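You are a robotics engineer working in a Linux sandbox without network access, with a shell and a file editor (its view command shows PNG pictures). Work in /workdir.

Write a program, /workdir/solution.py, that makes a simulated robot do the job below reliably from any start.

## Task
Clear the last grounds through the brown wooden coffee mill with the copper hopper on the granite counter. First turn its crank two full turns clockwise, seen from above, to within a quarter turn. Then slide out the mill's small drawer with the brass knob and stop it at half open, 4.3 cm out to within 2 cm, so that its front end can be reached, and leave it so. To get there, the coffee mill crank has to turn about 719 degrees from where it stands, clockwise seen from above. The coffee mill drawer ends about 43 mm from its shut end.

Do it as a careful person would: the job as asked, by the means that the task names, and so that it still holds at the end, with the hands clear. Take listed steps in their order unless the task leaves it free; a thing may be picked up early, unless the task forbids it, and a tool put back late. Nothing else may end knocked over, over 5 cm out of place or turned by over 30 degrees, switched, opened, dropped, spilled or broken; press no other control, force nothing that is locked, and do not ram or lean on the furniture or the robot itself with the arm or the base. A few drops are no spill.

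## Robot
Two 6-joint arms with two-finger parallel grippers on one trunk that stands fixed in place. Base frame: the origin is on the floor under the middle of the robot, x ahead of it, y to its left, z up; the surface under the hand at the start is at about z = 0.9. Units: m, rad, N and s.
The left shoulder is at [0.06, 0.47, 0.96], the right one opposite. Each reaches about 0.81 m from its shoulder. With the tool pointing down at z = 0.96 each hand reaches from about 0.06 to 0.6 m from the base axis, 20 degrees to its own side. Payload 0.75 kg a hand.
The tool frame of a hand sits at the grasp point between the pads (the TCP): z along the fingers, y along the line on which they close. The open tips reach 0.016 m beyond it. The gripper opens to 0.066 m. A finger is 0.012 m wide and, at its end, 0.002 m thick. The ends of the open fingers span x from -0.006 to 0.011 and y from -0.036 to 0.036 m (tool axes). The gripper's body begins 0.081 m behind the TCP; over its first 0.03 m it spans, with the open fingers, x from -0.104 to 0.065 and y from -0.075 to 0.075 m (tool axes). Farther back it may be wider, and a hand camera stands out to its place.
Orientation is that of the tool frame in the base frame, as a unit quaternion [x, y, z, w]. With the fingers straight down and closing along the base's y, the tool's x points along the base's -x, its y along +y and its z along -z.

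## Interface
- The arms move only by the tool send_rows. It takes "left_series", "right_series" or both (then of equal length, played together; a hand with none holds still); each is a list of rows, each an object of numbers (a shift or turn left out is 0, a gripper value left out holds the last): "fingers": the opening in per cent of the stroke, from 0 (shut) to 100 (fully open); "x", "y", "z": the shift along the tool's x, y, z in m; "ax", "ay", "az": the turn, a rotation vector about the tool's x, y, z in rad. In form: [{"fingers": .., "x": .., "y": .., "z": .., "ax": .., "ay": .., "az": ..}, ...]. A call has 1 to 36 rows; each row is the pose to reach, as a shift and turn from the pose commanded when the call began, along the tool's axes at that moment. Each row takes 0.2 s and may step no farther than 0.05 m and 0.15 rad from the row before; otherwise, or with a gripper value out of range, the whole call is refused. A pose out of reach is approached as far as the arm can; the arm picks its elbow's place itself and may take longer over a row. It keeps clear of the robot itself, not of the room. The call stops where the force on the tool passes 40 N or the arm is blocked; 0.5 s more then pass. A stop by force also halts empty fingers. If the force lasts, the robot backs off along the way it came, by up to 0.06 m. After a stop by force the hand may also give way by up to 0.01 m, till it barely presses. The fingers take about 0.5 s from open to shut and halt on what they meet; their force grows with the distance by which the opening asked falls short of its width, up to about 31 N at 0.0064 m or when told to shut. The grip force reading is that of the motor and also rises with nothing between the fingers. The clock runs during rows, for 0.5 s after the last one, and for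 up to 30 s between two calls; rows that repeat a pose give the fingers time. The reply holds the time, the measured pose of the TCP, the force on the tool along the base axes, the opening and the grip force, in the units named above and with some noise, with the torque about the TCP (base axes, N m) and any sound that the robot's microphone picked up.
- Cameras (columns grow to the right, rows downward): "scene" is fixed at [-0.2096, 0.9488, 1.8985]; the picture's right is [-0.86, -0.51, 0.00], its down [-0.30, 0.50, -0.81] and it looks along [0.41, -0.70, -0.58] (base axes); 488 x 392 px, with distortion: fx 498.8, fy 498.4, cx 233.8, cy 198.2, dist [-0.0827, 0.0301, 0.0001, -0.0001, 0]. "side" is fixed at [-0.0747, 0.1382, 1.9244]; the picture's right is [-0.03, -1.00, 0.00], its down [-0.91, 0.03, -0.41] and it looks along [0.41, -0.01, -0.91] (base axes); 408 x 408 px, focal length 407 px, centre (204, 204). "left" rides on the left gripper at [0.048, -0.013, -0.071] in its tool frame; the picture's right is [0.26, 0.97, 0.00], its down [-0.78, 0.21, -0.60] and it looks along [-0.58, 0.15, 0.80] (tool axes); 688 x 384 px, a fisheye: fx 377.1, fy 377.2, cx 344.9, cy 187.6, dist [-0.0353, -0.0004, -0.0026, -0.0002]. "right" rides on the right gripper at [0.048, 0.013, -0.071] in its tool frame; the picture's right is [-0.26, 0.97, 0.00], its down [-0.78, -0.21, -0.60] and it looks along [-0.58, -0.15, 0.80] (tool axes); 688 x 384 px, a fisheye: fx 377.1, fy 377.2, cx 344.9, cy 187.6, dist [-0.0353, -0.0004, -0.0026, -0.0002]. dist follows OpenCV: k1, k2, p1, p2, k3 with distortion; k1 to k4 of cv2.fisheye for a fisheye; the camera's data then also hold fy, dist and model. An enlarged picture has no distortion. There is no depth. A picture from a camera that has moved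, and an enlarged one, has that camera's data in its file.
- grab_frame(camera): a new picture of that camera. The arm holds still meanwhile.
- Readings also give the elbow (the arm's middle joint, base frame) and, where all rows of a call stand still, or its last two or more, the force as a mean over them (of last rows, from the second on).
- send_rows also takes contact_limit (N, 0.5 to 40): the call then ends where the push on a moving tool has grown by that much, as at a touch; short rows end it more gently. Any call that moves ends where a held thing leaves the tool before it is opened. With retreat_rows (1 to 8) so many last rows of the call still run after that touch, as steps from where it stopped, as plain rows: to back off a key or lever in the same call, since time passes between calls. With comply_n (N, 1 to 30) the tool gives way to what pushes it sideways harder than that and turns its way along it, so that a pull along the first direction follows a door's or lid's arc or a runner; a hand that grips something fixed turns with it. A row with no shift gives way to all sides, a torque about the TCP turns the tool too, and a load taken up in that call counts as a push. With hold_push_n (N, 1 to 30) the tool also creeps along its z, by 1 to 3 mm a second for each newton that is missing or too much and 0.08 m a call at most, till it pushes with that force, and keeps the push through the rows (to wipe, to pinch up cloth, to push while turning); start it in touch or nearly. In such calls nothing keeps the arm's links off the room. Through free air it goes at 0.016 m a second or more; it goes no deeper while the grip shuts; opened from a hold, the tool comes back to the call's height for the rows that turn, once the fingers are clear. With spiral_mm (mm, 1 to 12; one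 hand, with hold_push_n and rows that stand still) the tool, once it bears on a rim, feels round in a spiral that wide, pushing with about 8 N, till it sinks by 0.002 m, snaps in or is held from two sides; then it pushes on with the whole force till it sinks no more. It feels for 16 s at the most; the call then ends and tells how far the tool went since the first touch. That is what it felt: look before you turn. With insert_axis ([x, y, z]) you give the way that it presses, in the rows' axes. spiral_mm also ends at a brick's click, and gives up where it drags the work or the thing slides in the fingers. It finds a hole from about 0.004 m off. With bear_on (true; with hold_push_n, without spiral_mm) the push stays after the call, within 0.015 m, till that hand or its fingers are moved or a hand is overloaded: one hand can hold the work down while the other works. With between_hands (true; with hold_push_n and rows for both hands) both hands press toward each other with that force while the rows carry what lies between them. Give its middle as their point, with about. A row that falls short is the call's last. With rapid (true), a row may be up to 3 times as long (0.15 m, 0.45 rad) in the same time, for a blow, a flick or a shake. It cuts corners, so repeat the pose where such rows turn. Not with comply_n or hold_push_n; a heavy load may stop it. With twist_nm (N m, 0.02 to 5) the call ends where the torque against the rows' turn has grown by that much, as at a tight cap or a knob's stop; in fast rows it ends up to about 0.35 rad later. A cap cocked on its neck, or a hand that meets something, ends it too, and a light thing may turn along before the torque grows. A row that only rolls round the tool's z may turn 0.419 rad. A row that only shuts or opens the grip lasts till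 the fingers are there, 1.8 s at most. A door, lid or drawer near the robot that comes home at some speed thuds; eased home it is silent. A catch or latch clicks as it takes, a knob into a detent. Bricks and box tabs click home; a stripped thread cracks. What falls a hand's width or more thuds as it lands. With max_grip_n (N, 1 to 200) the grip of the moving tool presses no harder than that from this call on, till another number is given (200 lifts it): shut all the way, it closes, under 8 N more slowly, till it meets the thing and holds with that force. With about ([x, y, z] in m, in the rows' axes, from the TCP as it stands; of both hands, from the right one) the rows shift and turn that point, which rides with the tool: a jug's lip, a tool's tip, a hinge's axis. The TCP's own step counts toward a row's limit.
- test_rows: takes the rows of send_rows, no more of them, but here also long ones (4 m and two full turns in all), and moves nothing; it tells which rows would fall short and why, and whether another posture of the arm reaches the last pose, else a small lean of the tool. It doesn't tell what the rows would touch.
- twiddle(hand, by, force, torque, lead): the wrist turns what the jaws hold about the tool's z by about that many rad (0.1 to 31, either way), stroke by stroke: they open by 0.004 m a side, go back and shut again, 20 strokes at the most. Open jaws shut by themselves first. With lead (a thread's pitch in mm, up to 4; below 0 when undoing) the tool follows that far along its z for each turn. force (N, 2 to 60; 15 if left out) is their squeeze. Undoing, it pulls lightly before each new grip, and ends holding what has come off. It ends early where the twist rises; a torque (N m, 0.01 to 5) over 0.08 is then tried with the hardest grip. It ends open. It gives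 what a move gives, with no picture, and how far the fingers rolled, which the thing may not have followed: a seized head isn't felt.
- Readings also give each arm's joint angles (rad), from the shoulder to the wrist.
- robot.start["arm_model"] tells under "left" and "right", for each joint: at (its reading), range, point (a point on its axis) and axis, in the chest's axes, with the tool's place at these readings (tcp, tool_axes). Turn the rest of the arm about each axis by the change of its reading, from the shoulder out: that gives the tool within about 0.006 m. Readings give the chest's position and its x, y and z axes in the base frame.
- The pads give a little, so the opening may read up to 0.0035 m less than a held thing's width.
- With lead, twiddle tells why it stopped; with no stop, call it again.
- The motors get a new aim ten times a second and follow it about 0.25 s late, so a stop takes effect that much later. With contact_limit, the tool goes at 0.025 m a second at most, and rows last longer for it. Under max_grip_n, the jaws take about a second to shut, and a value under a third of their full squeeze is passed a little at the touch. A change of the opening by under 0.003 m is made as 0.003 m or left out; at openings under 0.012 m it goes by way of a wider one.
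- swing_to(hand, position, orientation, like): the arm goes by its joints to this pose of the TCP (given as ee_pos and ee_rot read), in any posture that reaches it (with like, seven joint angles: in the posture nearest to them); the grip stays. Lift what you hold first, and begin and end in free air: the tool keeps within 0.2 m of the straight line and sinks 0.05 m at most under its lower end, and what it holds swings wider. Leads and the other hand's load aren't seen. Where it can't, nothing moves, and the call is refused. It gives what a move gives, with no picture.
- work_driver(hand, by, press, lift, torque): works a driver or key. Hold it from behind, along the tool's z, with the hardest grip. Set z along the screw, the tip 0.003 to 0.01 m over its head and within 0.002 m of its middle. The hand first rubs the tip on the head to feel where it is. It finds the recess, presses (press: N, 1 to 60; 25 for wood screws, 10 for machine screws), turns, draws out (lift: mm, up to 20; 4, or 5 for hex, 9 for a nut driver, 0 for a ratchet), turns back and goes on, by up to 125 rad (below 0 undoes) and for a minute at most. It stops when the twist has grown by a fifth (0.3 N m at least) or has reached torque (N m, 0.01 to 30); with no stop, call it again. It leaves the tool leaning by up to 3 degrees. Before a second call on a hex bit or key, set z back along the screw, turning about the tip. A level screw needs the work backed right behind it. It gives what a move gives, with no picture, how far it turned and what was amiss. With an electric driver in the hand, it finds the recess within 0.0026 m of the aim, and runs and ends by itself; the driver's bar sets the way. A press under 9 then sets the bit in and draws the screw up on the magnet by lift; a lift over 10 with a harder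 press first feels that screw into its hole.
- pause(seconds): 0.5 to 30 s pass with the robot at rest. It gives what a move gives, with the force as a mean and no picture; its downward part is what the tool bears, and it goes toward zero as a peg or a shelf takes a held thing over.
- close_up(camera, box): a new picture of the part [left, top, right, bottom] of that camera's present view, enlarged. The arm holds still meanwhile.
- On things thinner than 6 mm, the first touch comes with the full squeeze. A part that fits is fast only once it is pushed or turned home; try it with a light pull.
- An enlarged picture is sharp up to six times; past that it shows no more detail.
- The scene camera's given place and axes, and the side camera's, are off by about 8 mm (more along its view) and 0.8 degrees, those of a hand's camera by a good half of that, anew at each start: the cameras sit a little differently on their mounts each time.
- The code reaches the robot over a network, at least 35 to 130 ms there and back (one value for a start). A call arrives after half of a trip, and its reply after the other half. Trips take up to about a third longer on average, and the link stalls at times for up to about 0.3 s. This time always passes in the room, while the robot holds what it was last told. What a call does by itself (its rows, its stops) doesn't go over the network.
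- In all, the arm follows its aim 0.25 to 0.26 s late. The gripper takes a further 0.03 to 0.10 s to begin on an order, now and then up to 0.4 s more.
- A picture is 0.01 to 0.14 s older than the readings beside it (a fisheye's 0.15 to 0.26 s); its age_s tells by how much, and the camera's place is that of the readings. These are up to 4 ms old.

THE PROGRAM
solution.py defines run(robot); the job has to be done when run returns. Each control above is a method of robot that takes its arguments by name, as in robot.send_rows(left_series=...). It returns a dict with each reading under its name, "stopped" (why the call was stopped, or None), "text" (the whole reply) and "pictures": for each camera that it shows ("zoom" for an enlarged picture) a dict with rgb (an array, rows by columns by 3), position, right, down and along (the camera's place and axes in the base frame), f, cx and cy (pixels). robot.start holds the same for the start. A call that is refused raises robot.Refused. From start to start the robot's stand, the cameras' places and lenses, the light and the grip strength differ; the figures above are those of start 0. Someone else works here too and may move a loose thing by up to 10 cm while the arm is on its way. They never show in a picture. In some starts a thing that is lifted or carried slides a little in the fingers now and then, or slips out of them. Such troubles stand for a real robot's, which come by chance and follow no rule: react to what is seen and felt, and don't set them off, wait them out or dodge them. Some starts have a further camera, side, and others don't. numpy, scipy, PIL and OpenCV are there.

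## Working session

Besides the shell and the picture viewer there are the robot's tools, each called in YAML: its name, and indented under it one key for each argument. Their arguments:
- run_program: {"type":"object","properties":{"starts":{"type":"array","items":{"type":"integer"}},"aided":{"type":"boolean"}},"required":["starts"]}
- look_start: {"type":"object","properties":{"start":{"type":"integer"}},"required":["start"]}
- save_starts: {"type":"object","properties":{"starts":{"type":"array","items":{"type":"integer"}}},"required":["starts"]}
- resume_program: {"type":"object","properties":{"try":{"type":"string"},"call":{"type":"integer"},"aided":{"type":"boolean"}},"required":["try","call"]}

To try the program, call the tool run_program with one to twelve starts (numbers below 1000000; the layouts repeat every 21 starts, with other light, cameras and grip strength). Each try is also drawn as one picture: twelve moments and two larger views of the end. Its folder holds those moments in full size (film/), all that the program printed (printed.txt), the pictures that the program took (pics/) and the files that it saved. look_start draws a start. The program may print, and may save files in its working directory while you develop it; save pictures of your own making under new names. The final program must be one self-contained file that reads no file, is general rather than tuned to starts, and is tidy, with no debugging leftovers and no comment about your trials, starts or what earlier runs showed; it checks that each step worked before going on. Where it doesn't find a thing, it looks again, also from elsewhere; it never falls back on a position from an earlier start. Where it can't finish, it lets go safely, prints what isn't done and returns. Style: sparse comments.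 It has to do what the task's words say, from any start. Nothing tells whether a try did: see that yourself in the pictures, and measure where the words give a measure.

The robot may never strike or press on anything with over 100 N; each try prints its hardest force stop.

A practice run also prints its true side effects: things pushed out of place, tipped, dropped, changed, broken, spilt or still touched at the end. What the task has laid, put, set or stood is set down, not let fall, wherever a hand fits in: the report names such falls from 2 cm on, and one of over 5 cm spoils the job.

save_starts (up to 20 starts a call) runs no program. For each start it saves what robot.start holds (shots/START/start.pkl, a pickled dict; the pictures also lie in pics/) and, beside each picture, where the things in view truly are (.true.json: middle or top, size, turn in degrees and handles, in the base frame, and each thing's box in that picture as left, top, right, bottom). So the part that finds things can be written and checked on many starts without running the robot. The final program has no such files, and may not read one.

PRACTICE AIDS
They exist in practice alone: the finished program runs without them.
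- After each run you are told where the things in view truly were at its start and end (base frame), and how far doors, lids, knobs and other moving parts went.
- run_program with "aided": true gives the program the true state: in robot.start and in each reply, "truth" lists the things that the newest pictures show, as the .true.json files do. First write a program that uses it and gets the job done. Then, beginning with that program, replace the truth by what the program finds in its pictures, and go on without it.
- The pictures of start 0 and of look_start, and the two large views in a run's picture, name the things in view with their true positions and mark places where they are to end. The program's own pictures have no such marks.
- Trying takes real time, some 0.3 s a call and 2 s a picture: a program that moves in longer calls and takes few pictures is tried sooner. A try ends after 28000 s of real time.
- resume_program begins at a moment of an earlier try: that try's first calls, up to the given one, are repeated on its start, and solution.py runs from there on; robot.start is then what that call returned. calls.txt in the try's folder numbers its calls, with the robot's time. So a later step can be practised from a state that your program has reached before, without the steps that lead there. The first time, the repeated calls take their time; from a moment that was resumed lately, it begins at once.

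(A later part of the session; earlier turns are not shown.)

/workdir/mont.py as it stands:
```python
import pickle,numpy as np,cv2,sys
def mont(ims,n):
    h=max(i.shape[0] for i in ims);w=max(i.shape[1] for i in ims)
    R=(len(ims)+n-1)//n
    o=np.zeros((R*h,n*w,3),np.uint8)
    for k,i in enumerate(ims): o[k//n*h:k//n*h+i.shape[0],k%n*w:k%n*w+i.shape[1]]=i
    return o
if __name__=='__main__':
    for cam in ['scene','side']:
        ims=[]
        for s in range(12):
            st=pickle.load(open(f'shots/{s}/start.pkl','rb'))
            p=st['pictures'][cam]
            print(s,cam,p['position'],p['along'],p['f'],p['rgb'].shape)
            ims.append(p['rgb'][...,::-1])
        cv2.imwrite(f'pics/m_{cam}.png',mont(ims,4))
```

View /workdir/pics/m_scene.png

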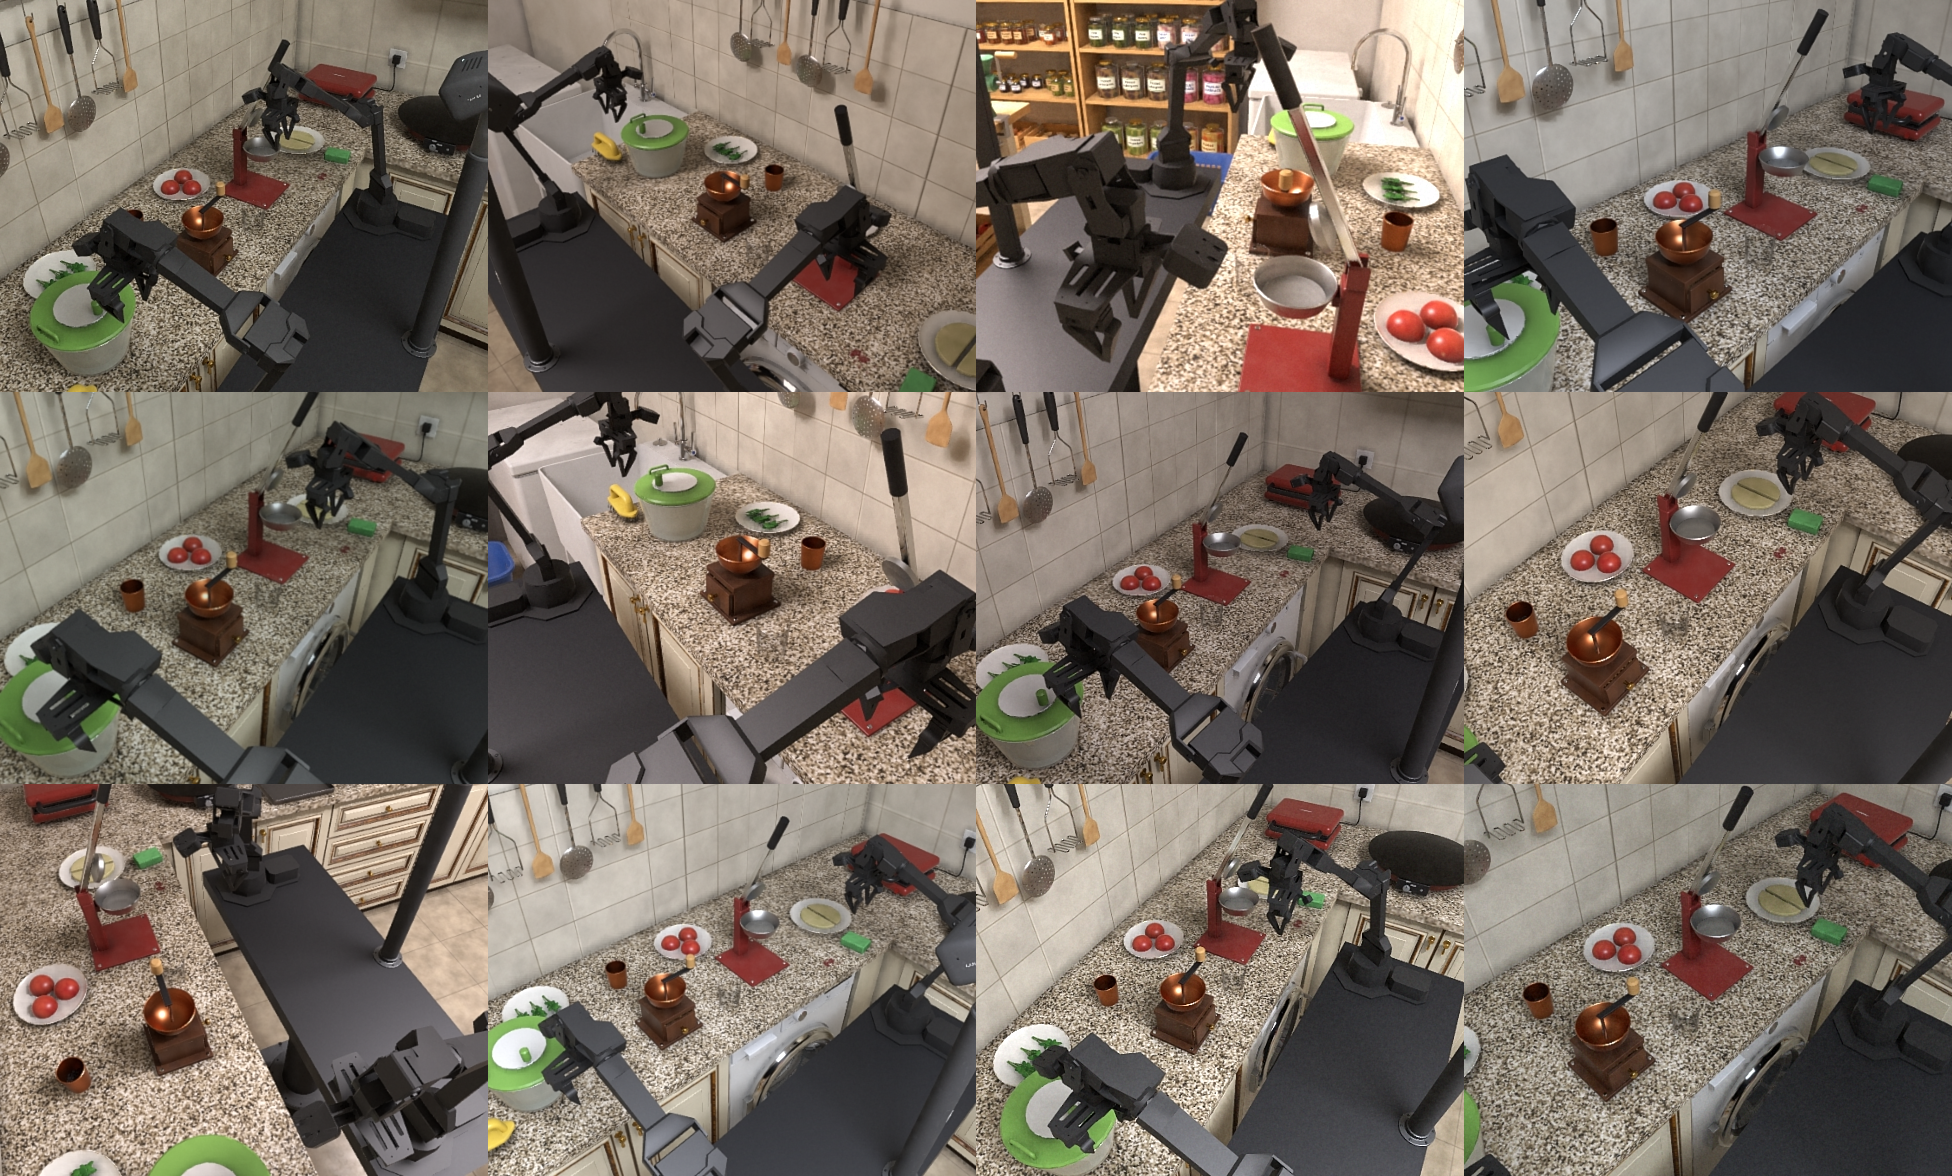

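View /workdir/pics/m_side.png

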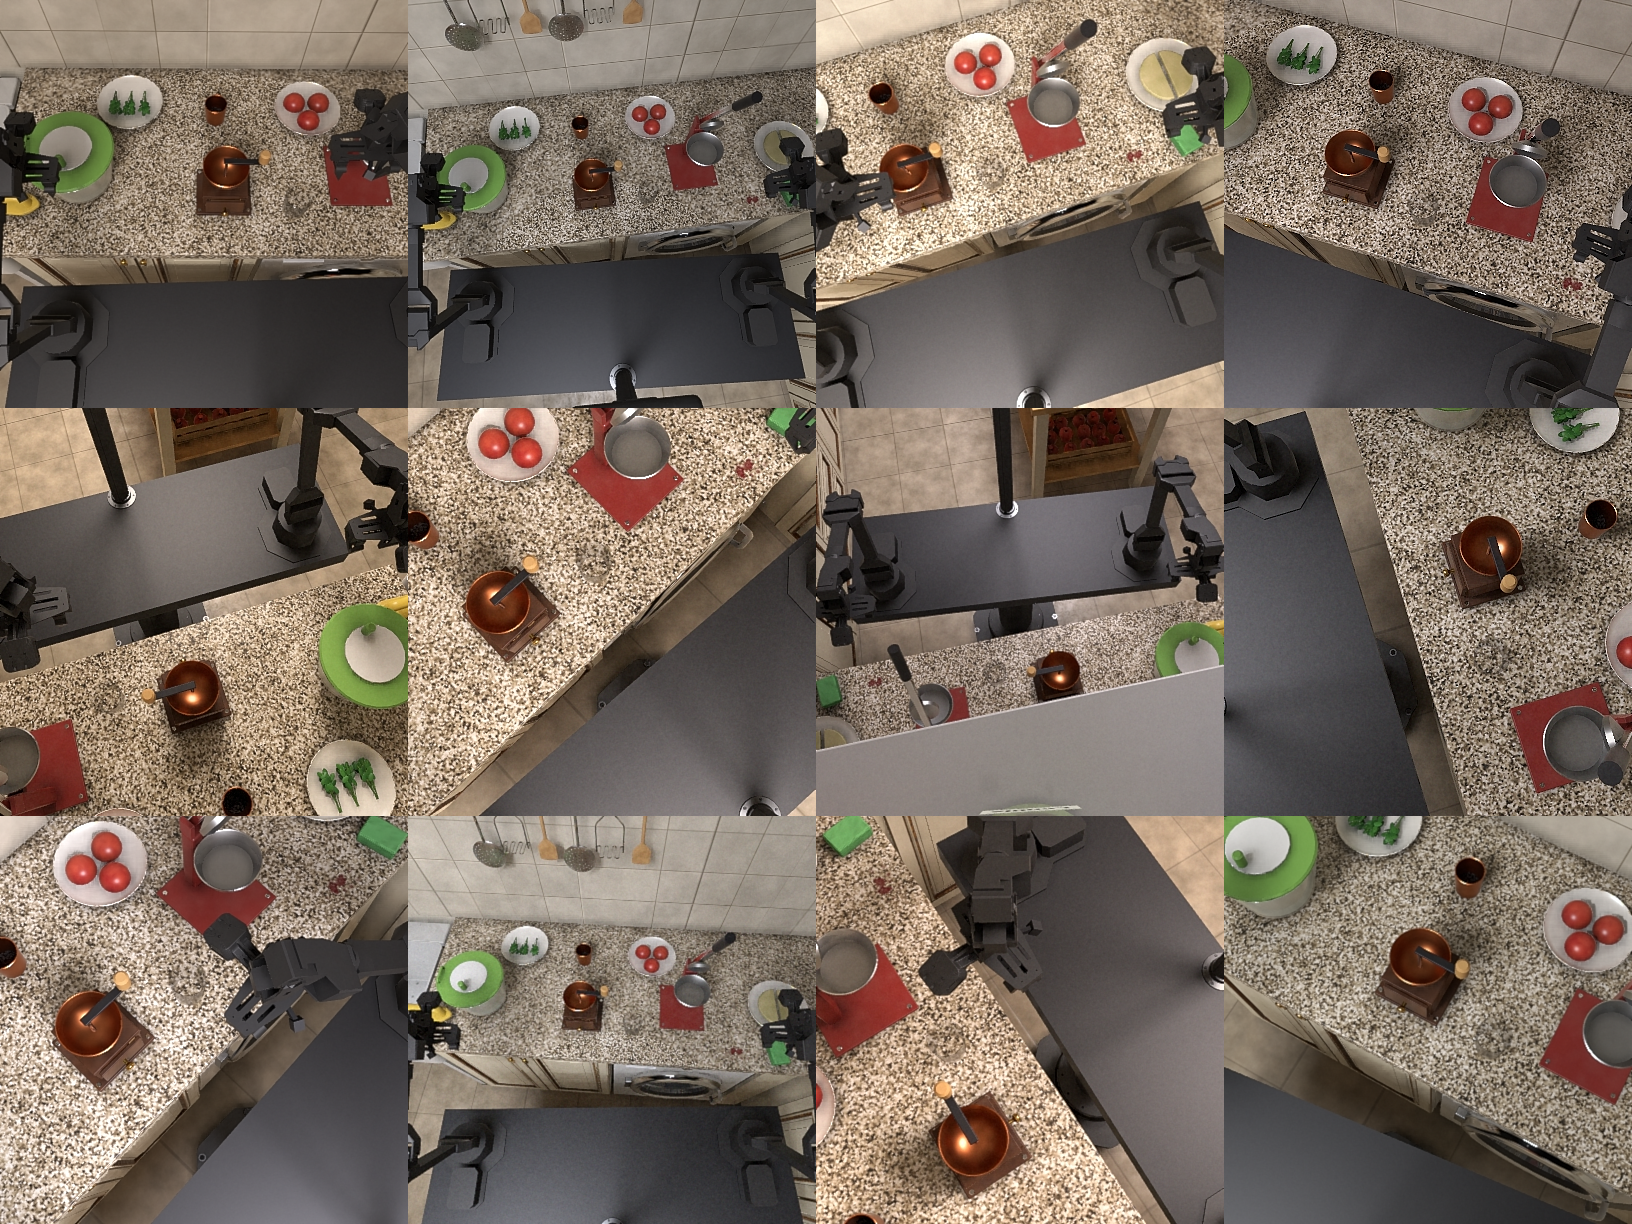

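```bash
cd /workdir && cat > solution.py <<'E'
import numpy as np, cv2
def proj(p,X):
    d=np.array(X)-p['position']
    x,y,z=d@p['right'],d@p['down'],d@p['along']
    return np.array([p['cx']+p['f']*x/z,p['cy']+p['f']*y/z]),z
def run(robot):
    T={t['name']:t for t in robot.start['truth']}
    piv=np.array(T['coffee mill crank']['pivot'])
    for cam in ['scene','side']:
        p=robot.start['pictures'][cam]
        for X,r in [(piv-[0,0,0.06],0.15),(np.array(robot.start['left_ee_pos'])+[0,0,.08],0.18),(np.array(robot.start['right_ee_pos'])+[0,0,.08],0.18)]:
            c,z=proj(p,X); h=r*p['f']/z
            H,W=p['rgb'].shape[:2]
            box=[max(0,c[0]-h),max(0,c[1]-h),min(W,c[0]+h),min(H,c[1]+h)]
            try:
                r=robot.close_up(camera=cam,box=[int(b) for b in box])
                print(r['text'][:300]); print({k:(v if k!='rgb' else v.shape) for k,v in r['pictures']['zoom'].items()})
            except robot.Refused as e: print(e)
    r=robot.send_rows(left_series=[dict(z=-0.02,fingers=50)])
    print(r['text'],list(r),list(r['pictures']))
    r=robot.test_rows(left_series=[dict(x=-0.3,y=-0.3)])
    print(r)
    print([a for a in dir(robot)])
E
```

```text
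(no output)
```

run_program:
  starts: [2,3,5]
  aided: true

```text
start 2: the program ran to its end; ended at 2 s after 8 calls; force stops 0; side effects: none; picture: runs/003_start2/film.png
truly, at the start (base frame, m): coffee mill crank middle [0.424, 0.063, 1.089], turned to 1.0 degrees (shut 0.0, open 360.0); coffee mill drawer middle [0.393, 0.136, 0.938], slid to 0.0 (shut 0.0, open 0.085); green sponge middle [0.346, -0.587, 0.915]; pomegranate press lever middle [0.481, -0.24, 1.25], turned to -0.0 degrees (shut 0.0, open 65.0); herb qutab middle [0.536, -0.574, 0.911]; juice glass middle [0.381, -0.055, 0.943], turned -177.0 degrees; qutab plate middle [0.538, -0.608, 0.909], turned -177.0 degrees; herb qutab middle [0.539, -0.641, 0.911]; herb spinner crank middle [0.445, 0.539, 1.053], turned to -0.0 degrees (shut 0.0, open 360.0); herb spinner lid middle [0.453, 0.54, 1.039], turned to -0.0 degrees (shut 0.0, open 100.0)
truly, at the end (base frame, m): coffee mill crank middle [0.424, 0.063, 1.089], turned to 1.0 degrees (shut 0.0, open 360.0); coffee mill drawer middle [0.393, 0.136, 0.938], slid to 0.0 (shut 0.0, open 0.085); green sponge middle [0.346, -0.587, 0.915]; pomegranate press lever middle [0.481, -0.24, 1.25], turned to -0.0 degrees (shut 0.0, open 65.0); herb qutab middle [0.536, -0.574, 0.911]; qutab plate middle [0.538, -0.608, 0.909], turned -177.0 degrees; juice glass middle [0.381, -0.055, 0.943], turned -177.0 degrees; herb qutab middle [0.539, -0.641, 0.911]; herb spinner crank middle [0.445, 0.539, 1.053], turned to -0.0 degrees (shut 0.0, open 360.0); herb spinner lid middle [0.453, 0.54, 1.039], turned to -0.0 degrees (shut 0.0, open 100.0)
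truly, parts that move: coffee mill crank turns from 0 (shut) to 360 (open) degrees: 1 at the start, 1 to 1 on the way, 1 at the end; coffee mill drawer slides from 0 (shut) to 85 (open) mm: 0 at the start, 0 to 0 on the way, 0 at the end; pomegranate press lever turns from 0 (shut) to 65 (open) degrees: -0 at the start, -0 to -0 on the way, -0 at the end; herb spinner crank turns from 0 (shut) to 360 (open) degrees: -0 at the start, -0 to -0 on the way, -0 at the end; herb spinner lid turns from 0 (shut) to 100 (open) degrees: -0 at the start, -0 to -0 on the way, -0 at the end
(1 is at the shoulder); short by 0.42 m and 0.0 rad; no clear posture reaches the last pose from here)', 'truth': [{'name': 'coffee mill crank', 'centre': [0.424, 0.063, 1.089], 'handles': [[0.425, 0.049, 1.097]], 'moves': 'turns', 'axis': [0.0, 0.0, -1.0], 'pivot': [0.422, 0.137, 1.07], 'now': 1.0, 'shut_open': [0.0, 360.0]}, {'name': 'coffee mill drawer', 'centre': [0.393, 0.136, 0.938], 'handles': [[0.339, 0.133, 0.945]], 'moves': 'slides', 'axis': [-1.0, -0.05, 0.0], 'now': 0.0, 'shut_open': [0.0, 0.085]}, {'name': 'green sponge', 'centre': [0.346, -0.587, 0.915], 'corners': [[0.311, -0.624, 0.917], [0.395, -0.605, 0.917], [0.382, -0.55, 0.917], [0.298, -0.569, 0.917]], 'top_z': 0.93}, {'name': 'pomegranate press lever', 'centre': [0.481, -0.24, 1.25], 'handles': [[0.424, -0.243, 1.389]], 'moves': 'turns', 'axis': [0.05, -1.0, 0.0], 'pivot': [0.555, -0.237, 1.108], 'now': -0.0, 'shut_open': [0.0, 65.0]}, {'name': 'herb qutab', 'centre': [0.536, -0.574, 0.911], 'corners': [[0.464, -0.605, 0.91], [0.61, -0.598, 0.91], [0.593, -0.556, 0.911], [0.478, -0.562, 0.911]], 'top_z': 0.917}, {'name': 'qutab plate', 'centre': [0.538, -0.608, 0.909], 'size': [0.23, 0.23, 0.018], 'yaw': -177.0, 'tilt': 0,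 'foot_top_z': [0.9, 0.918]}, {'name': 'juice glass', 'centre': [0.381, -0.055, 0.943], 'size': [0.072, 0.072, 0.085], 'yaw': -177.0, 'tilt': 0, 'foot_top_z': [0.9, 0.985]}, {'name': 'herb qutab', 'centre': [0.539, -0.641, 0.911], 'corners': [[0.483, -0.66, 0.911], [0.597, -0.654, 0.911], [0.611, -0.611, 0.91], [0.465, -0.618, 0.91]], 'top_z': 0.917}, {'name': 'herb spinner crank', 'centre': [0.445, 0.539, 1.053], 'handles': [[0.403, 0.537, 1.072]], 'moves': 'turns', 'axis': [0.0, 0.0, 1.0], 'pivot': [0.453, 0.539, 1.049], 'now': -0.0, 'shut_open': [0.0, 360.0]}, {'name': 'herb spinner lid', 'centre': [0.453, 0.54, 1.039], 'handles': [[0.448, 0.639, 1.061]], 'moves': 'turns', 'axis': [1.0, 0.05, 0.0], 'pivot': [0.459, 0.421, 1.034], 'now': -0.0, 'shut_open': [0.0, 100.0]}], 'pictures': {}}
['Refused', '__class__', '__copy__', '__deepcopy__', '__delattr__', '__dict__', '__dir__', '__doc__', '__eq__', '__firstlineno__', '__format__', '__ge__', '__getattr__', '__getattribute__', '__getstate__', '__gt__', '__hash__', '__init__', '__init_subclass__', '__le__', '__lt__', '__module__', '__ne__', '__new__', '__reduce__', '__reduce_ex__', '__repr__', '__setattr__', '__sizeof__', '__static_attributes__', '__str__', '__subclasshook__', '__weakref__', '_answer', '_n', 'start']

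start 3: the program ran to its end; ended at 2 s after 8 calls; force stops 0; side effects: none; picture: runs/003_start3/film.png
truly, at the start (base frame, m): coffee mill crank middle [0.406, 0.018, 1.089], turned to 1.0 degrees (shut 0.0, open 360.0); coffee mill drawer middle [0.376, 0.092, 0.938], slid to 0.0 (shut 0.0, open 0.085); herb spinner crank middle [0.433, 0.494, 1.053], turned to -0.0 degrees (shut 0.0, open 360.0); herb spinner lid middle [0.441, 0.495, 1.039], turned to -0.0 degrees (shut 0.0, open 100.0); herb spinner basket middle [0.441, 0.494, 0.955], turned to -0.0 degrees (shut 0.0, open 360.0); herb spinner middle [0.441, 0.494, 0.965], turned -178.0 degrees; pomegranate press lever middle [0.458, -0.286, 1.25], turned to -0.0 degrees (shut 0.0, open 65.0); green sponge middle [0.319, -0.631, 0.915]; scrubbing brush middle [0.336, 0.664, 0.942], turned -88.0 degrees; herb qutab middle [0.509, -0.621, 0.911]; qutab plate middle [0.51, -0.654, 0.909], turned -178.0 degrees; herb qutab middle [0.51, -0.688, 0.911]; tumble dryer program dial middle [0.275, -0.337, 0.776], turned to -0.0 degrees (shut 0.0, open 315.0); juice glass middle [0.361, -0.099, 0.943], turned -178.0 degrees
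truly, at the end (base frame, m): coffee mill crank middle [0.406, 0.018, 1.089], turned to 1.0 degrees (shut 0.0, open 360.0); coffee mill drawer middle [0.376, 0.092, 0.938], slid to 0.0 (shut 0.0, open 0.085); herb spinner crank middle [0.433, 0.494, 1.053], turned to -0.0 degrees (shut 0.0, open 360.0); herb spinner lid middle [0.441, 0.495, 1.039], turned to -0.0 degrees (shut 0.0, open 100.0); pomegranate press lever middle [0.458, -0.286, 1.25], turned to -0.0 degrees (shut 0.0, open 65.0); herb spinner basket middle [0.441, 0.494, 0.955], turned to -0.0 degrees (shut 0.0, open 360.0); herb spinner middle [0.441, 0.494, 0.965], turned -178.0 degrees; green sponge middle [0.319, -0.631, 0.915]; scrubbing brush middle [0.336, 0.664, 0.942], turned -88.0 degrees; herb qutab middle [0.509, -0.621, 0.911]; qutab plate middle [0.51, -0.654, 0.909], turned -178.0 degrees; herb qutab middle [0.51, -0.688, 0.911]; tumble dryer program dial middle [0.275, -0.337, 0.776], turned to -0.0 degrees (shut 0.0, open 315.0); juice glass middle [0.361, -0.099, 0.943], turned -178.0 degrees
truly, parts that move: coffee mill crank turns from 0 (shut) to 360 (open) degrees: 1 at the start, 1 to 1 on the way, 1 at the end; coffee mill drawer slides from 0 (shut) to 85 (open) mm: 0 at the start, 0 to 0 on the way, 0 at the end; herb spinner crank turns from 0 (shut) to 360 (open) degrees: -0 at the start, -0 to -0 on the way, -0 at the end; herb spinner lid turns from 0 (shut) to 100 (open) degrees: -0 at the start, -0 to -0 on the way, -0 at the end; herb spinner basket turns from 0 (shut) to 360 (open) degrees: -0 at the start, -0 to -0 on the way, -0 at the end; pomegranate press lever turns from 0 (shut) to 65 (open) degrees: -0 at the start, -0 to -0 on the way, -0 at the end; tumble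 dryer program dial turns from 0 (shut) to 315 (open) degrees: -0 at the start, -0 to -0 on the way, -0 at the end
ame': 'herb spinner lid', 'centre': [0.441, 0.495, 1.039], 'handles': [[0.438, 0.594, 1.061]], 'moves': 'turns', 'axis': [1.0, 0.03, 0.0], 'pivot': [0.445, 0.376, 1.034], 'now': -0.0, 'shut_open': [0.0, 100.0]}, {'name': 'pomegranate press lever', 'centre': [0.458, -0.286, 1.25], 'handles': [[0.401, -0.288, 1.389]], 'moves': 'turns', 'axis': [0.03, -1.0, 0.0], 'pivot': [0.532, -0.283, 1.108], 'now': -0.0, 'shut_open': [0.0, 65.0]}, {'name': 'herb spinner basket', 'centre': [0.441, 0.494, 0.955], 'moves': 'turns', 'axis': [0.0, 0.0, 1.0], 'pivot': [0.441, 0.494, 0.909], 'now': -0.0, 'shut_open': [0.0, 360.0]}, {'name': 'herb spinner', 'centre': [0.441, 0.494, 0.965], 'size': [0.23, 0.224, 0.131], 'yaw': -178.0, 'tilt': 0, 'foot_top_z': [0.9, 1.031]}, {'name': 'green sponge', 'centre': [0.319, -0.631, 0.915], 'corners': [[0.282, -0.667, 0.917], [0.367, -0.65, 0.917], [0.355, -0.594, 0.917], [0.271, -0.612, 0.917]], 'top_z': 0.93}, {'name': 'scrubbing brush', 'centre': [0.336, 0.664, 0.942], 'size': [0.163, 0.063, 0.084], 'yaw': -88.0, 'tilt': 0, 'foot_top_z': [0.9, 0.984], 'handles': [[0.335, 0.673, 0.975]]}, {'name': 'herb qutab', 'centre': [0.509, -0.621, 0.911], 'corners': [[0.436, -0.651, 0.91], [0.583, -0.646, 0.91], [0.566, -0.603, 0.911], [0.451, -0.607, 0.911]], 'top_z': 0.917}, {'name': 'qutab plate', 'centre': [0.51, -0.654, 0.909], 'size': [0.23, 0.23, 0.018], 'yaw': -178.0, 'tilt': 0, 'foot_top_z': [0.9, 0.918]}, {'name': 'herb qutab', 'centre': [0.51, -0.688, 0.911], 'corners': [[0.454, -0.705, 0.911], [0.569, -0.702, 0.911], [0.583, -0.658, 0.91], [0.437, -0.663, 0.91]], 'top_z': 0.917}, {'name': 'tumble dryer program dial', 'centre': [0.275, -0.337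, 0.776], 'handles': [[0.273, -0.337, 0.776]], 'moves': 'turns', 'axis': [1.0, 0.03, 0.0], 'pivot': [0.285, -0.337, 0.776], 'now': -0.0, 'shut_open': [0.0, 315.0]}, {'name': 'juice glass', 'centre': [0.361, -0.099, 0.943], 'size': [0.072, 0.072, 0.085], 'yaw': -178.0, 'tilt': 0, 'foot_top_z': [0.9, 0.985]}], 'pictures': {}}
['Refused', '__class__', '__copy__', '__deepcopy__', '__delattr__', '__dict__', '__dir__', '__doc__', '__eq__', '__firstlineno__', '__format__', '__ge__', '__getattr__', '__getattribute__', '__getstate__', '__gt__', '__hash__', '__init__', '__init_subclass__', '__le__', '__lt__', '__module__', '__ne__', '__new__', '__reduce__', '__reduce_ex__', '__repr__', '__setattr__', '__sizeof__', '__static_attributes__', '__str__', '__subclasshook__', '__weakref__', '_answer', '_n', 'start']

start 5: the program ran to its end; ended at 1 s after 8 calls; force stops 0; side effects: none; picture: runs/003_start5/film.png
truly, at the start (base frame, m): coffee mill crank middle [0.45, 0.046, 1.089], turned to 1.0 degrees (shut 0.0, open 360.0); coffee mill drawer middle [0.418, 0.119, 0.938], slid to 0.0 (shut 0.0, open 0.085); herb spinner crank middle [0.465, 0.522, 1.053], turned to -0.0 degrees (shut 0.0, open 360.0); herb spinner lid middle [0.474, 0.524, 1.039], turned to -0.0 degrees (shut 0.0, open 100.0); herb spinner basket middle [0.474, 0.523, 0.955], turned to -0.0 degrees (shut 0.0, open 360.0); herb spinner middle [0.474, 0.523, 0.965], turned -177.0 degrees; green sponge middle [0.378, -0.605, 0.915]; pomegranate press lever middle [0.509, -0.257, 1.25], turned to -0.0 degrees (shut 0.0, open 65.0); scrubbing brush middle [0.364, 0.69, 0.942], turned -87.0 degrees; herb qutab middle [0.568, -0.59, 0.911]; qutab plate middle [0.57, -0.624, 0.909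], turned -177.0 degrees; herb qutab middle [0.571, -0.657, 0.911]; tumble dryer program dial middle [0.327, -0.312, 0.776], turned to -0.0 degrees (shut 0.0, open 315.0)
truly, at the end (base frame, m): coffee mill crank middle [0.45, 0.046, 1.089], turned to 1.0 degrees (shut 0.0, open 360.0); coffee mill drawer middle [0.418, 0.119, 0.938], slid to 0.0 (shut 0.0, open 0.085); herb spinner crank middle [0.465, 0.522, 1.053], turned to -0.0 degrees (shut 0.0, open 360.0); herb spinner lid middle [0.474, 0.524, 1.039], turned to -0.0 degrees (shut 0.0, open 100.0); herb spinner basket middle [0.474, 0.523, 0.955], turned to -0.0 degrees (shut 0.0, open 360.0); herb spinner middle [0.474, 0.523, 0.965], turned -177.0 degrees; green sponge middle [0.378, -0.605, 0.915]; pomegranate press lever middle [0.509, -0.257, 1.25], turned to -0.0 degrees (shut 0.0, open 65.0); scrubbing brush middle [0.364, 0.69, 0.942], turned -87.0 degrees; herb qutab middle [0.568, -0.59, 0.911]; qutab plate middle [0.57, -0.624, 0.909], turned -177.0 degrees; herb qutab middle [0.571, -0.657, 0.911]; tumble dryer program dial middle [0.327, -0.312, 0.776], turned to -0.0 degrees (shut 0.0, open 315.0)
truly, parts that move: coffee mill crank turns from 0 (shut) to 360 (open) degrees: 1 at the start, 1 to 1 on the way, 1 at the end; coffee mill drawer slides from 0 (shut) to 85 (open) mm: 0 at the start, 0 to 0 on the way, 0 at the end; herb spinner crank turns from 0 (shut) to 360 (open) degrees: -0 at the start, -0 to -0 on the way, -0 at the end; herb spinner lid turns from 0 (shut) to 100 (open) degrees: -0 at the start, -0 to -0 on the way, -0 at the end; herb spinner basket turns from 0 (shut) to 360 (open) degrees: -0 at the start, -0 to -0 on the way, -0 at the end; pomegranate press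 lever turns from 0 (shut) to 65 (open) degrees: -0 at the start, -0 to -0 on the way, -0 at the end; tumble dryer program dial turns from 0 (shut) to 315 (open) degrees: -0 at the start, -0 to -0 on the way, -0 at the end
es': [[0.424, 0.52, 1.072]], 'moves': 'turns', 'axis': [0.0, 0.0, 1.0], 'pivot': [0.474, 0.523, 1.049], 'now': -0.0, 'shut_open': [0.0, 360.0]}, {'name': 'herb spinner lid', 'centre': [0.474, 0.524, 1.039], 'handles': [[0.468, 0.622, 1.061]], 'moves': 'turns', 'axis': [1.0, 0.06, 0.0], 'pivot': [0.48, 0.405, 1.034], 'now': -0.0, 'shut_open': [0.0, 100.0]}, {'name': 'herb spinner basket', 'centre': [0.474, 0.523, 0.955], 'moves': 'turns', 'axis': [0.0, 0.0, 1.0], 'pivot': [0.474, 0.523, 0.909], 'now': -0.0, 'shut_open': [0.0, 360.0]}, {'name': 'herb spinner', 'centre': [0.474, 0.523, 0.965], 'size': [0.23, 0.224, 0.131], 'yaw': -177.0, 'tilt': 0, 'foot_top_z': [0.9, 1.031]}, {'name': 'green sponge', 'centre': [0.378, -0.605, 0.915], 'corners': [[0.343, -0.642, 0.917], [0.427, -0.622, 0.917], [0.414, -0.567, 0.917], [0.33, -0.587, 0.917]], 'top_z': 0.93}, {'name': 'pomegranate press lever', 'centre': [0.509, -0.257, 1.25], 'handles': [[0.453, -0.26, 1.389]], 'moves': 'turns', 'axis': [0.06, -1.0, 0.0], 'pivot': [0.583, -0.252, 1.108], 'now': -0.0, 'shut_open': [0.0, 65.0]}, {'name': 'scrubbing brush', 'centre': [0.364, 0.69, 0.942], 'size': [0.163, 0.063, 0.084], 'yaw': -87.0, 'tilt': 0, 'foot_top_z': [0.9, 0.984], 'handles': [[0.363, 0.699, 0.975]]}, {'name': 'herb qutab', 'centre': [0.568, -0.59, 0.911], 'corners': [[0.496, -0.622, 0.91], [0.642, -0.613, 0.91], [0.624, -0.572, 0.911], [0.509, -0.578, 0.911]], 'top_z': 0.917}, {'name': 'qutab plate', 'centre': [0.57, -0.624, 0.909], 'size': [0.23, 0.23, 0.018], 'yaw': -177.0, 'tilt': 0, 'foot_top_z': [0.9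, 0.918]}, {'name': 'herb qutab', 'centre': [0.571, -0.657, 0.911], 'corners': [[0.515, -0.676, 0.911], [0.63, -0.669, 0.911], [0.643, -0.626, 0.91], [0.497, -0.634, 0.91]], 'top_z': 0.917}, {'name': 'tumble dryer program dial', 'centre': [0.327, -0.312, 0.776], 'handles': [[0.325, -0.312, 0.776]], 'moves': 'turns', 'axis': [1.0, 0.06, 0.0], 'pivot': [0.337, -0.312, 0.776], 'now': -0.0, 'shut_open': [0.0, 315.0]}], 'pictures': {}}
['Refused', '__class__', '__copy__', '__deepcopy__', '__delattr__', '__dict__', '__dir__', '__doc__', '__eq__', '__firstlineno__', '__format__', '__ge__', '__getattr__', '__getattribute__', '__getstate__', '__gt__', '__hash__', '__init__', '__init_subclass__', '__le__', '__lt__', '__module__', '__ne__', '__new__', '__reduce__', '__reduce_ex__', '__repr__', '__setattr__', '__sizeof__', '__static_attributes__', '__str__', '__subclasshook__', '__weakref__', '_answer', '_n', 'start']
```

```bash
cd /workdir && ls runs/003_start2 runs/003_start2/*/; cut -c1-900 runs/003_start2/printed.txt | head -60; cat runs/003_start2/calls.txt | cut -c1-300
```

```text
runs/003_start2:
calls.txt
film
film.png
pics
printed.txt
solution.py

runs/003_start2/film/:
00_0s.png
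01_0s.png
02_0s.png
03_0s.png
04_0s.png
05_0s.png
06_2s.png
07_2s.png
08_2s.png
09_2s.png
10_2s.png
11_2s.png

runs/003_start2/pics/:
000_left.json
000_left.png
000_right.json
000_right.png
000_scene.json
000_scene.png
000_side.json
000_side.png
001_zoom.json
001_zoom.png
002_zoom.json
002_zoom.png
003_zoom.json
003_zoom.png
004_zoom.json
004_zoom.png
005_zoom.json
005_zoom.png
006_zoom.json
006_zoom.png
2.79 times; it has an f, cx and cy of its own
{'position': array([ 0.4804, -0.8172,  1.5344]), 'right': array([0.9693, 0.2458, 0.    ]), 'down': array([ 0.1183, -0.4664, -0.8766]), 'along': array([-0.2155,  0.8497, -0.4812]), 'f': 1391.4, 'cx': 14.0, 'cy': 186.4, 'age_s': 0.053, 'rgb': (392, 488, 3)}
2.50 times; it has an f, cx and cy of its own
{'position': array([ 0.4804, -0.8172,  1.5344]), 'right': array([0.9693, 0.2458, 0.    ]), 'down': array([ 0.1183, -0.4664, -0.8766]), 'along': array([-0.2155,  0.8497, -0.4812]), 'f': 1247.5, 'cx': 152.8, 'cy': 504.8, 'age_s': 0.036, 'rgb': (392, 488, 3)}
1.26 times; it has an f, cx and cy of its own
{'position': array([ 0.4804, -0.8172,  1.5344]), 'right': array([0.9693, 0.2458, 0.    ]), 'down': array([ 0.1183, -0.4664, -0.8766]), 'along': array([-0.2155,  0.8497, -0.4812]), 'f': 630.2, 'cx': 334.3, 'cy': 139.6, 'age_s': 0.043, 'rgb': (392, 488, 3)}
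3.29 times; it has an f, cx and cy of its own
{'position': array([ 0.079 , -0.0479,  1.9339]), 'right': array([-0.2745, -0.9616,  0.    ]), 'down': array([-0.9414,  0.2687, -0.2041]), 'along': array([ 0.1962, -0.056 , -0.979 ]), 'f': 1306.9, 'cx': 575.8, 'cy': 320.8, 'age_s': 0.021, 'rgb': (408, 408, 3)}
1.90 times; it has an f, cx and cy of its own
{'position': array([ 0.079 , -0.0479,  1.9339]), 'right': array([-0.2745, -0.9616,  0.    ]), 'down': array([-0.9414,  0.2687, -0.2041]), 'along': array([ 0.1962, -0.056 , -0.979 ]), 'f': 753.7, 'cx': 387.1, 'cy': 218.2, 'age_s': 0.038, 'rgb': (408, 408, 3)}
2.14 times; it has an f, cx and cy of its own
{'position': array([ 0.079 , -0.0479,  1.9339]), 'right': array([-0.2745, -0.9616,  0.    ]), 'down': array([-0.9414,  0.2687, -0.2041]), 'along': array([ 0.1962, -0.056 , -0.979 ]), 'f': 848.4, 'cx': -27.8, 'cy': 408.0, 'age_s': 0.044, 'rgb': (408, 408, 3)}
time_s: 1.6
left_ee_pos: [0.298, 0.1914, 1.2151]
left_ee_rot: [0.0, 1.0, 0.0, 0.0]
left_wrist_force: [-11.9, 13.2, -19.8]
left_wrist_torque: [-0.28, -0.27, 0.03]
left_opening: 0.0329
left_grasp_force: 0.0
left_joint angles: [0.862, 0.216, 0.0, 0.733, 0.002, 2.192, 0.862]
left_elbow: [0.14, 0.3771, 1.2398]
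left hand out of reach, approached as far as the arm can: row 1 (row 1: joint 5 at its end (1 is at the shoulder); short by 0.011 m and 0.0 rad)
right_ee_pos: [0.3003, -0.4706, 1.1572]
right_ee_rot: [0.0, 1.0, -0.001, -0.004]
right_wrist_force: [-0.7, 1.3, -2.2]
right_wrist_torque: [-0.09, -0.26, -0.04]
right_opening: 0.066
right_grasp_force: 0.0
right_joint angles: [0.0, -0.337, 0.0, 1.588, -0.002, 1.899, -0.002]
right_elbow: [0.0171, -0.4699, 1.2631]
left joints allow a turn about the tool's z of: [3.84, -2.094]
chest position: [-0.0, -0.0, 0.9601]
chest axes: [[1.0, 0.0, 0.0], [0.0, 1.0, 0.0], [0.0, 0.0, 1.0]] ['stopped', 'text', 'time_s', 'left_ee_pos', 'left_ee_rot', 'left_wrist_force', 'left_wrist_torque', 'left_opening', 'left_grasp_force', 'left_joint angles', 'left_elbow', 'left hand out of reach, approached as far as the arm can', 'right_ee_pos', 'right_ee_rot', 'right_wrist_force', 'right_wrist_torque', 'right_opening', 'right_grasp_force', 'right_joint angles', 'right_elbow', "left joints allow a turn about the tool's z of", 'chest position', 'chest axes', 'truth', 'pictures'] []
{'stopped': None, 'text': 'left hand would fall short: row 1 (row 1: joint 5 at its end (1 is at the shoulder); short by 0.42 m and 0.0 rad; no clear posture reaches the last pose from here)', 'left hand would fall short': 'row 1 (row 1: joint 5 at its end (1 is at the shoulder); short by 0.42 m and 0.0 rad; no clear posture reaches the last pose from here)', 'truth': [{'name': 'coffee mill crank', 'centre': [0.424, 0.063, 1.089], 'handles': [[0.425, 0.049, 1.097]], 'moves': 'turns', 'axis': [0.0, 0.0, -1.0], 'pivot': [0.422, 0.137, 1.07], 'now': 1.0, 'shut_open': [0.0, 360.0]}, {'name': 'coffee mill drawer', 'centre': [0.393, 0.136, 0.938], 'handles': [[0.339, 0.133, 0.945]], 'moves':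 'slides', 'axis': [-1.0, -0.05, 0.0], 'now': 0.0, 'shut_open': [0.0, 0.085]}, {'name': 'green sponge', 'centre': [0.346, -0.587, 0.915], 'corners': [[0.311, -0.624, 0.917], [0.395, -0.605, 0.917], [0.382, 
['Refused', '__class__', '__copy__', '__deepcopy__', '__delattr__', '__dict__', '__dir__', '__doc__', '__eq__', '__firstlineno__', '__format__', '__ge__', '__getattr__', '__getattribute__', '__getstate__', '__gt__', '__hash__', '__init__', '__init_subclass__', '__le__', '__lt__', '__module__', '__ne__', '__new__', '__reduce__', '__reduce_ex__', '__repr__', '__setattr__', '__sizeof__', '__static_attributes__', '__str__', '__subclasshook__', '__weakref__', '_answer', '_n', 'start']
1 0.1 s close_up
2 0.1 s close_up
3 0.1 s close_up
4 0.2 s close_up
5 0.2 s close_up
6 0.3 s close_up
7 1.6 s send_rows
8 1.6 s test_rows
```

```bash
cd /workdir && python3 -c "
from mont import *
import glob
ims=[]
for s in [2,3,5]:
    for k in [1,4]:
        i=cv2.imread(f'runs/003_start{s}/pics/00{k}_zoom.png'); ims.append(cv2.resize(i,None,fx=1.4,fy=1.4,interpolation=cv2.INTER_CUBIC))
cv2.imwrite('pics/a.png',mont([ims[i] for i in (0,2,4,1,3,5)],3))
ims=[]
for s in [2,3,5]:
    for k in [2,3]:
        i=cv2.imread(f'runs/003_start{s}/pics/00{k}_zoom.png'); ims.append((255*(i/255.)**0.6).astype(np.uint8))
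cv2.imwrite('pics/b.png',mont(ims,3))
"
```

```text
(no output)
```

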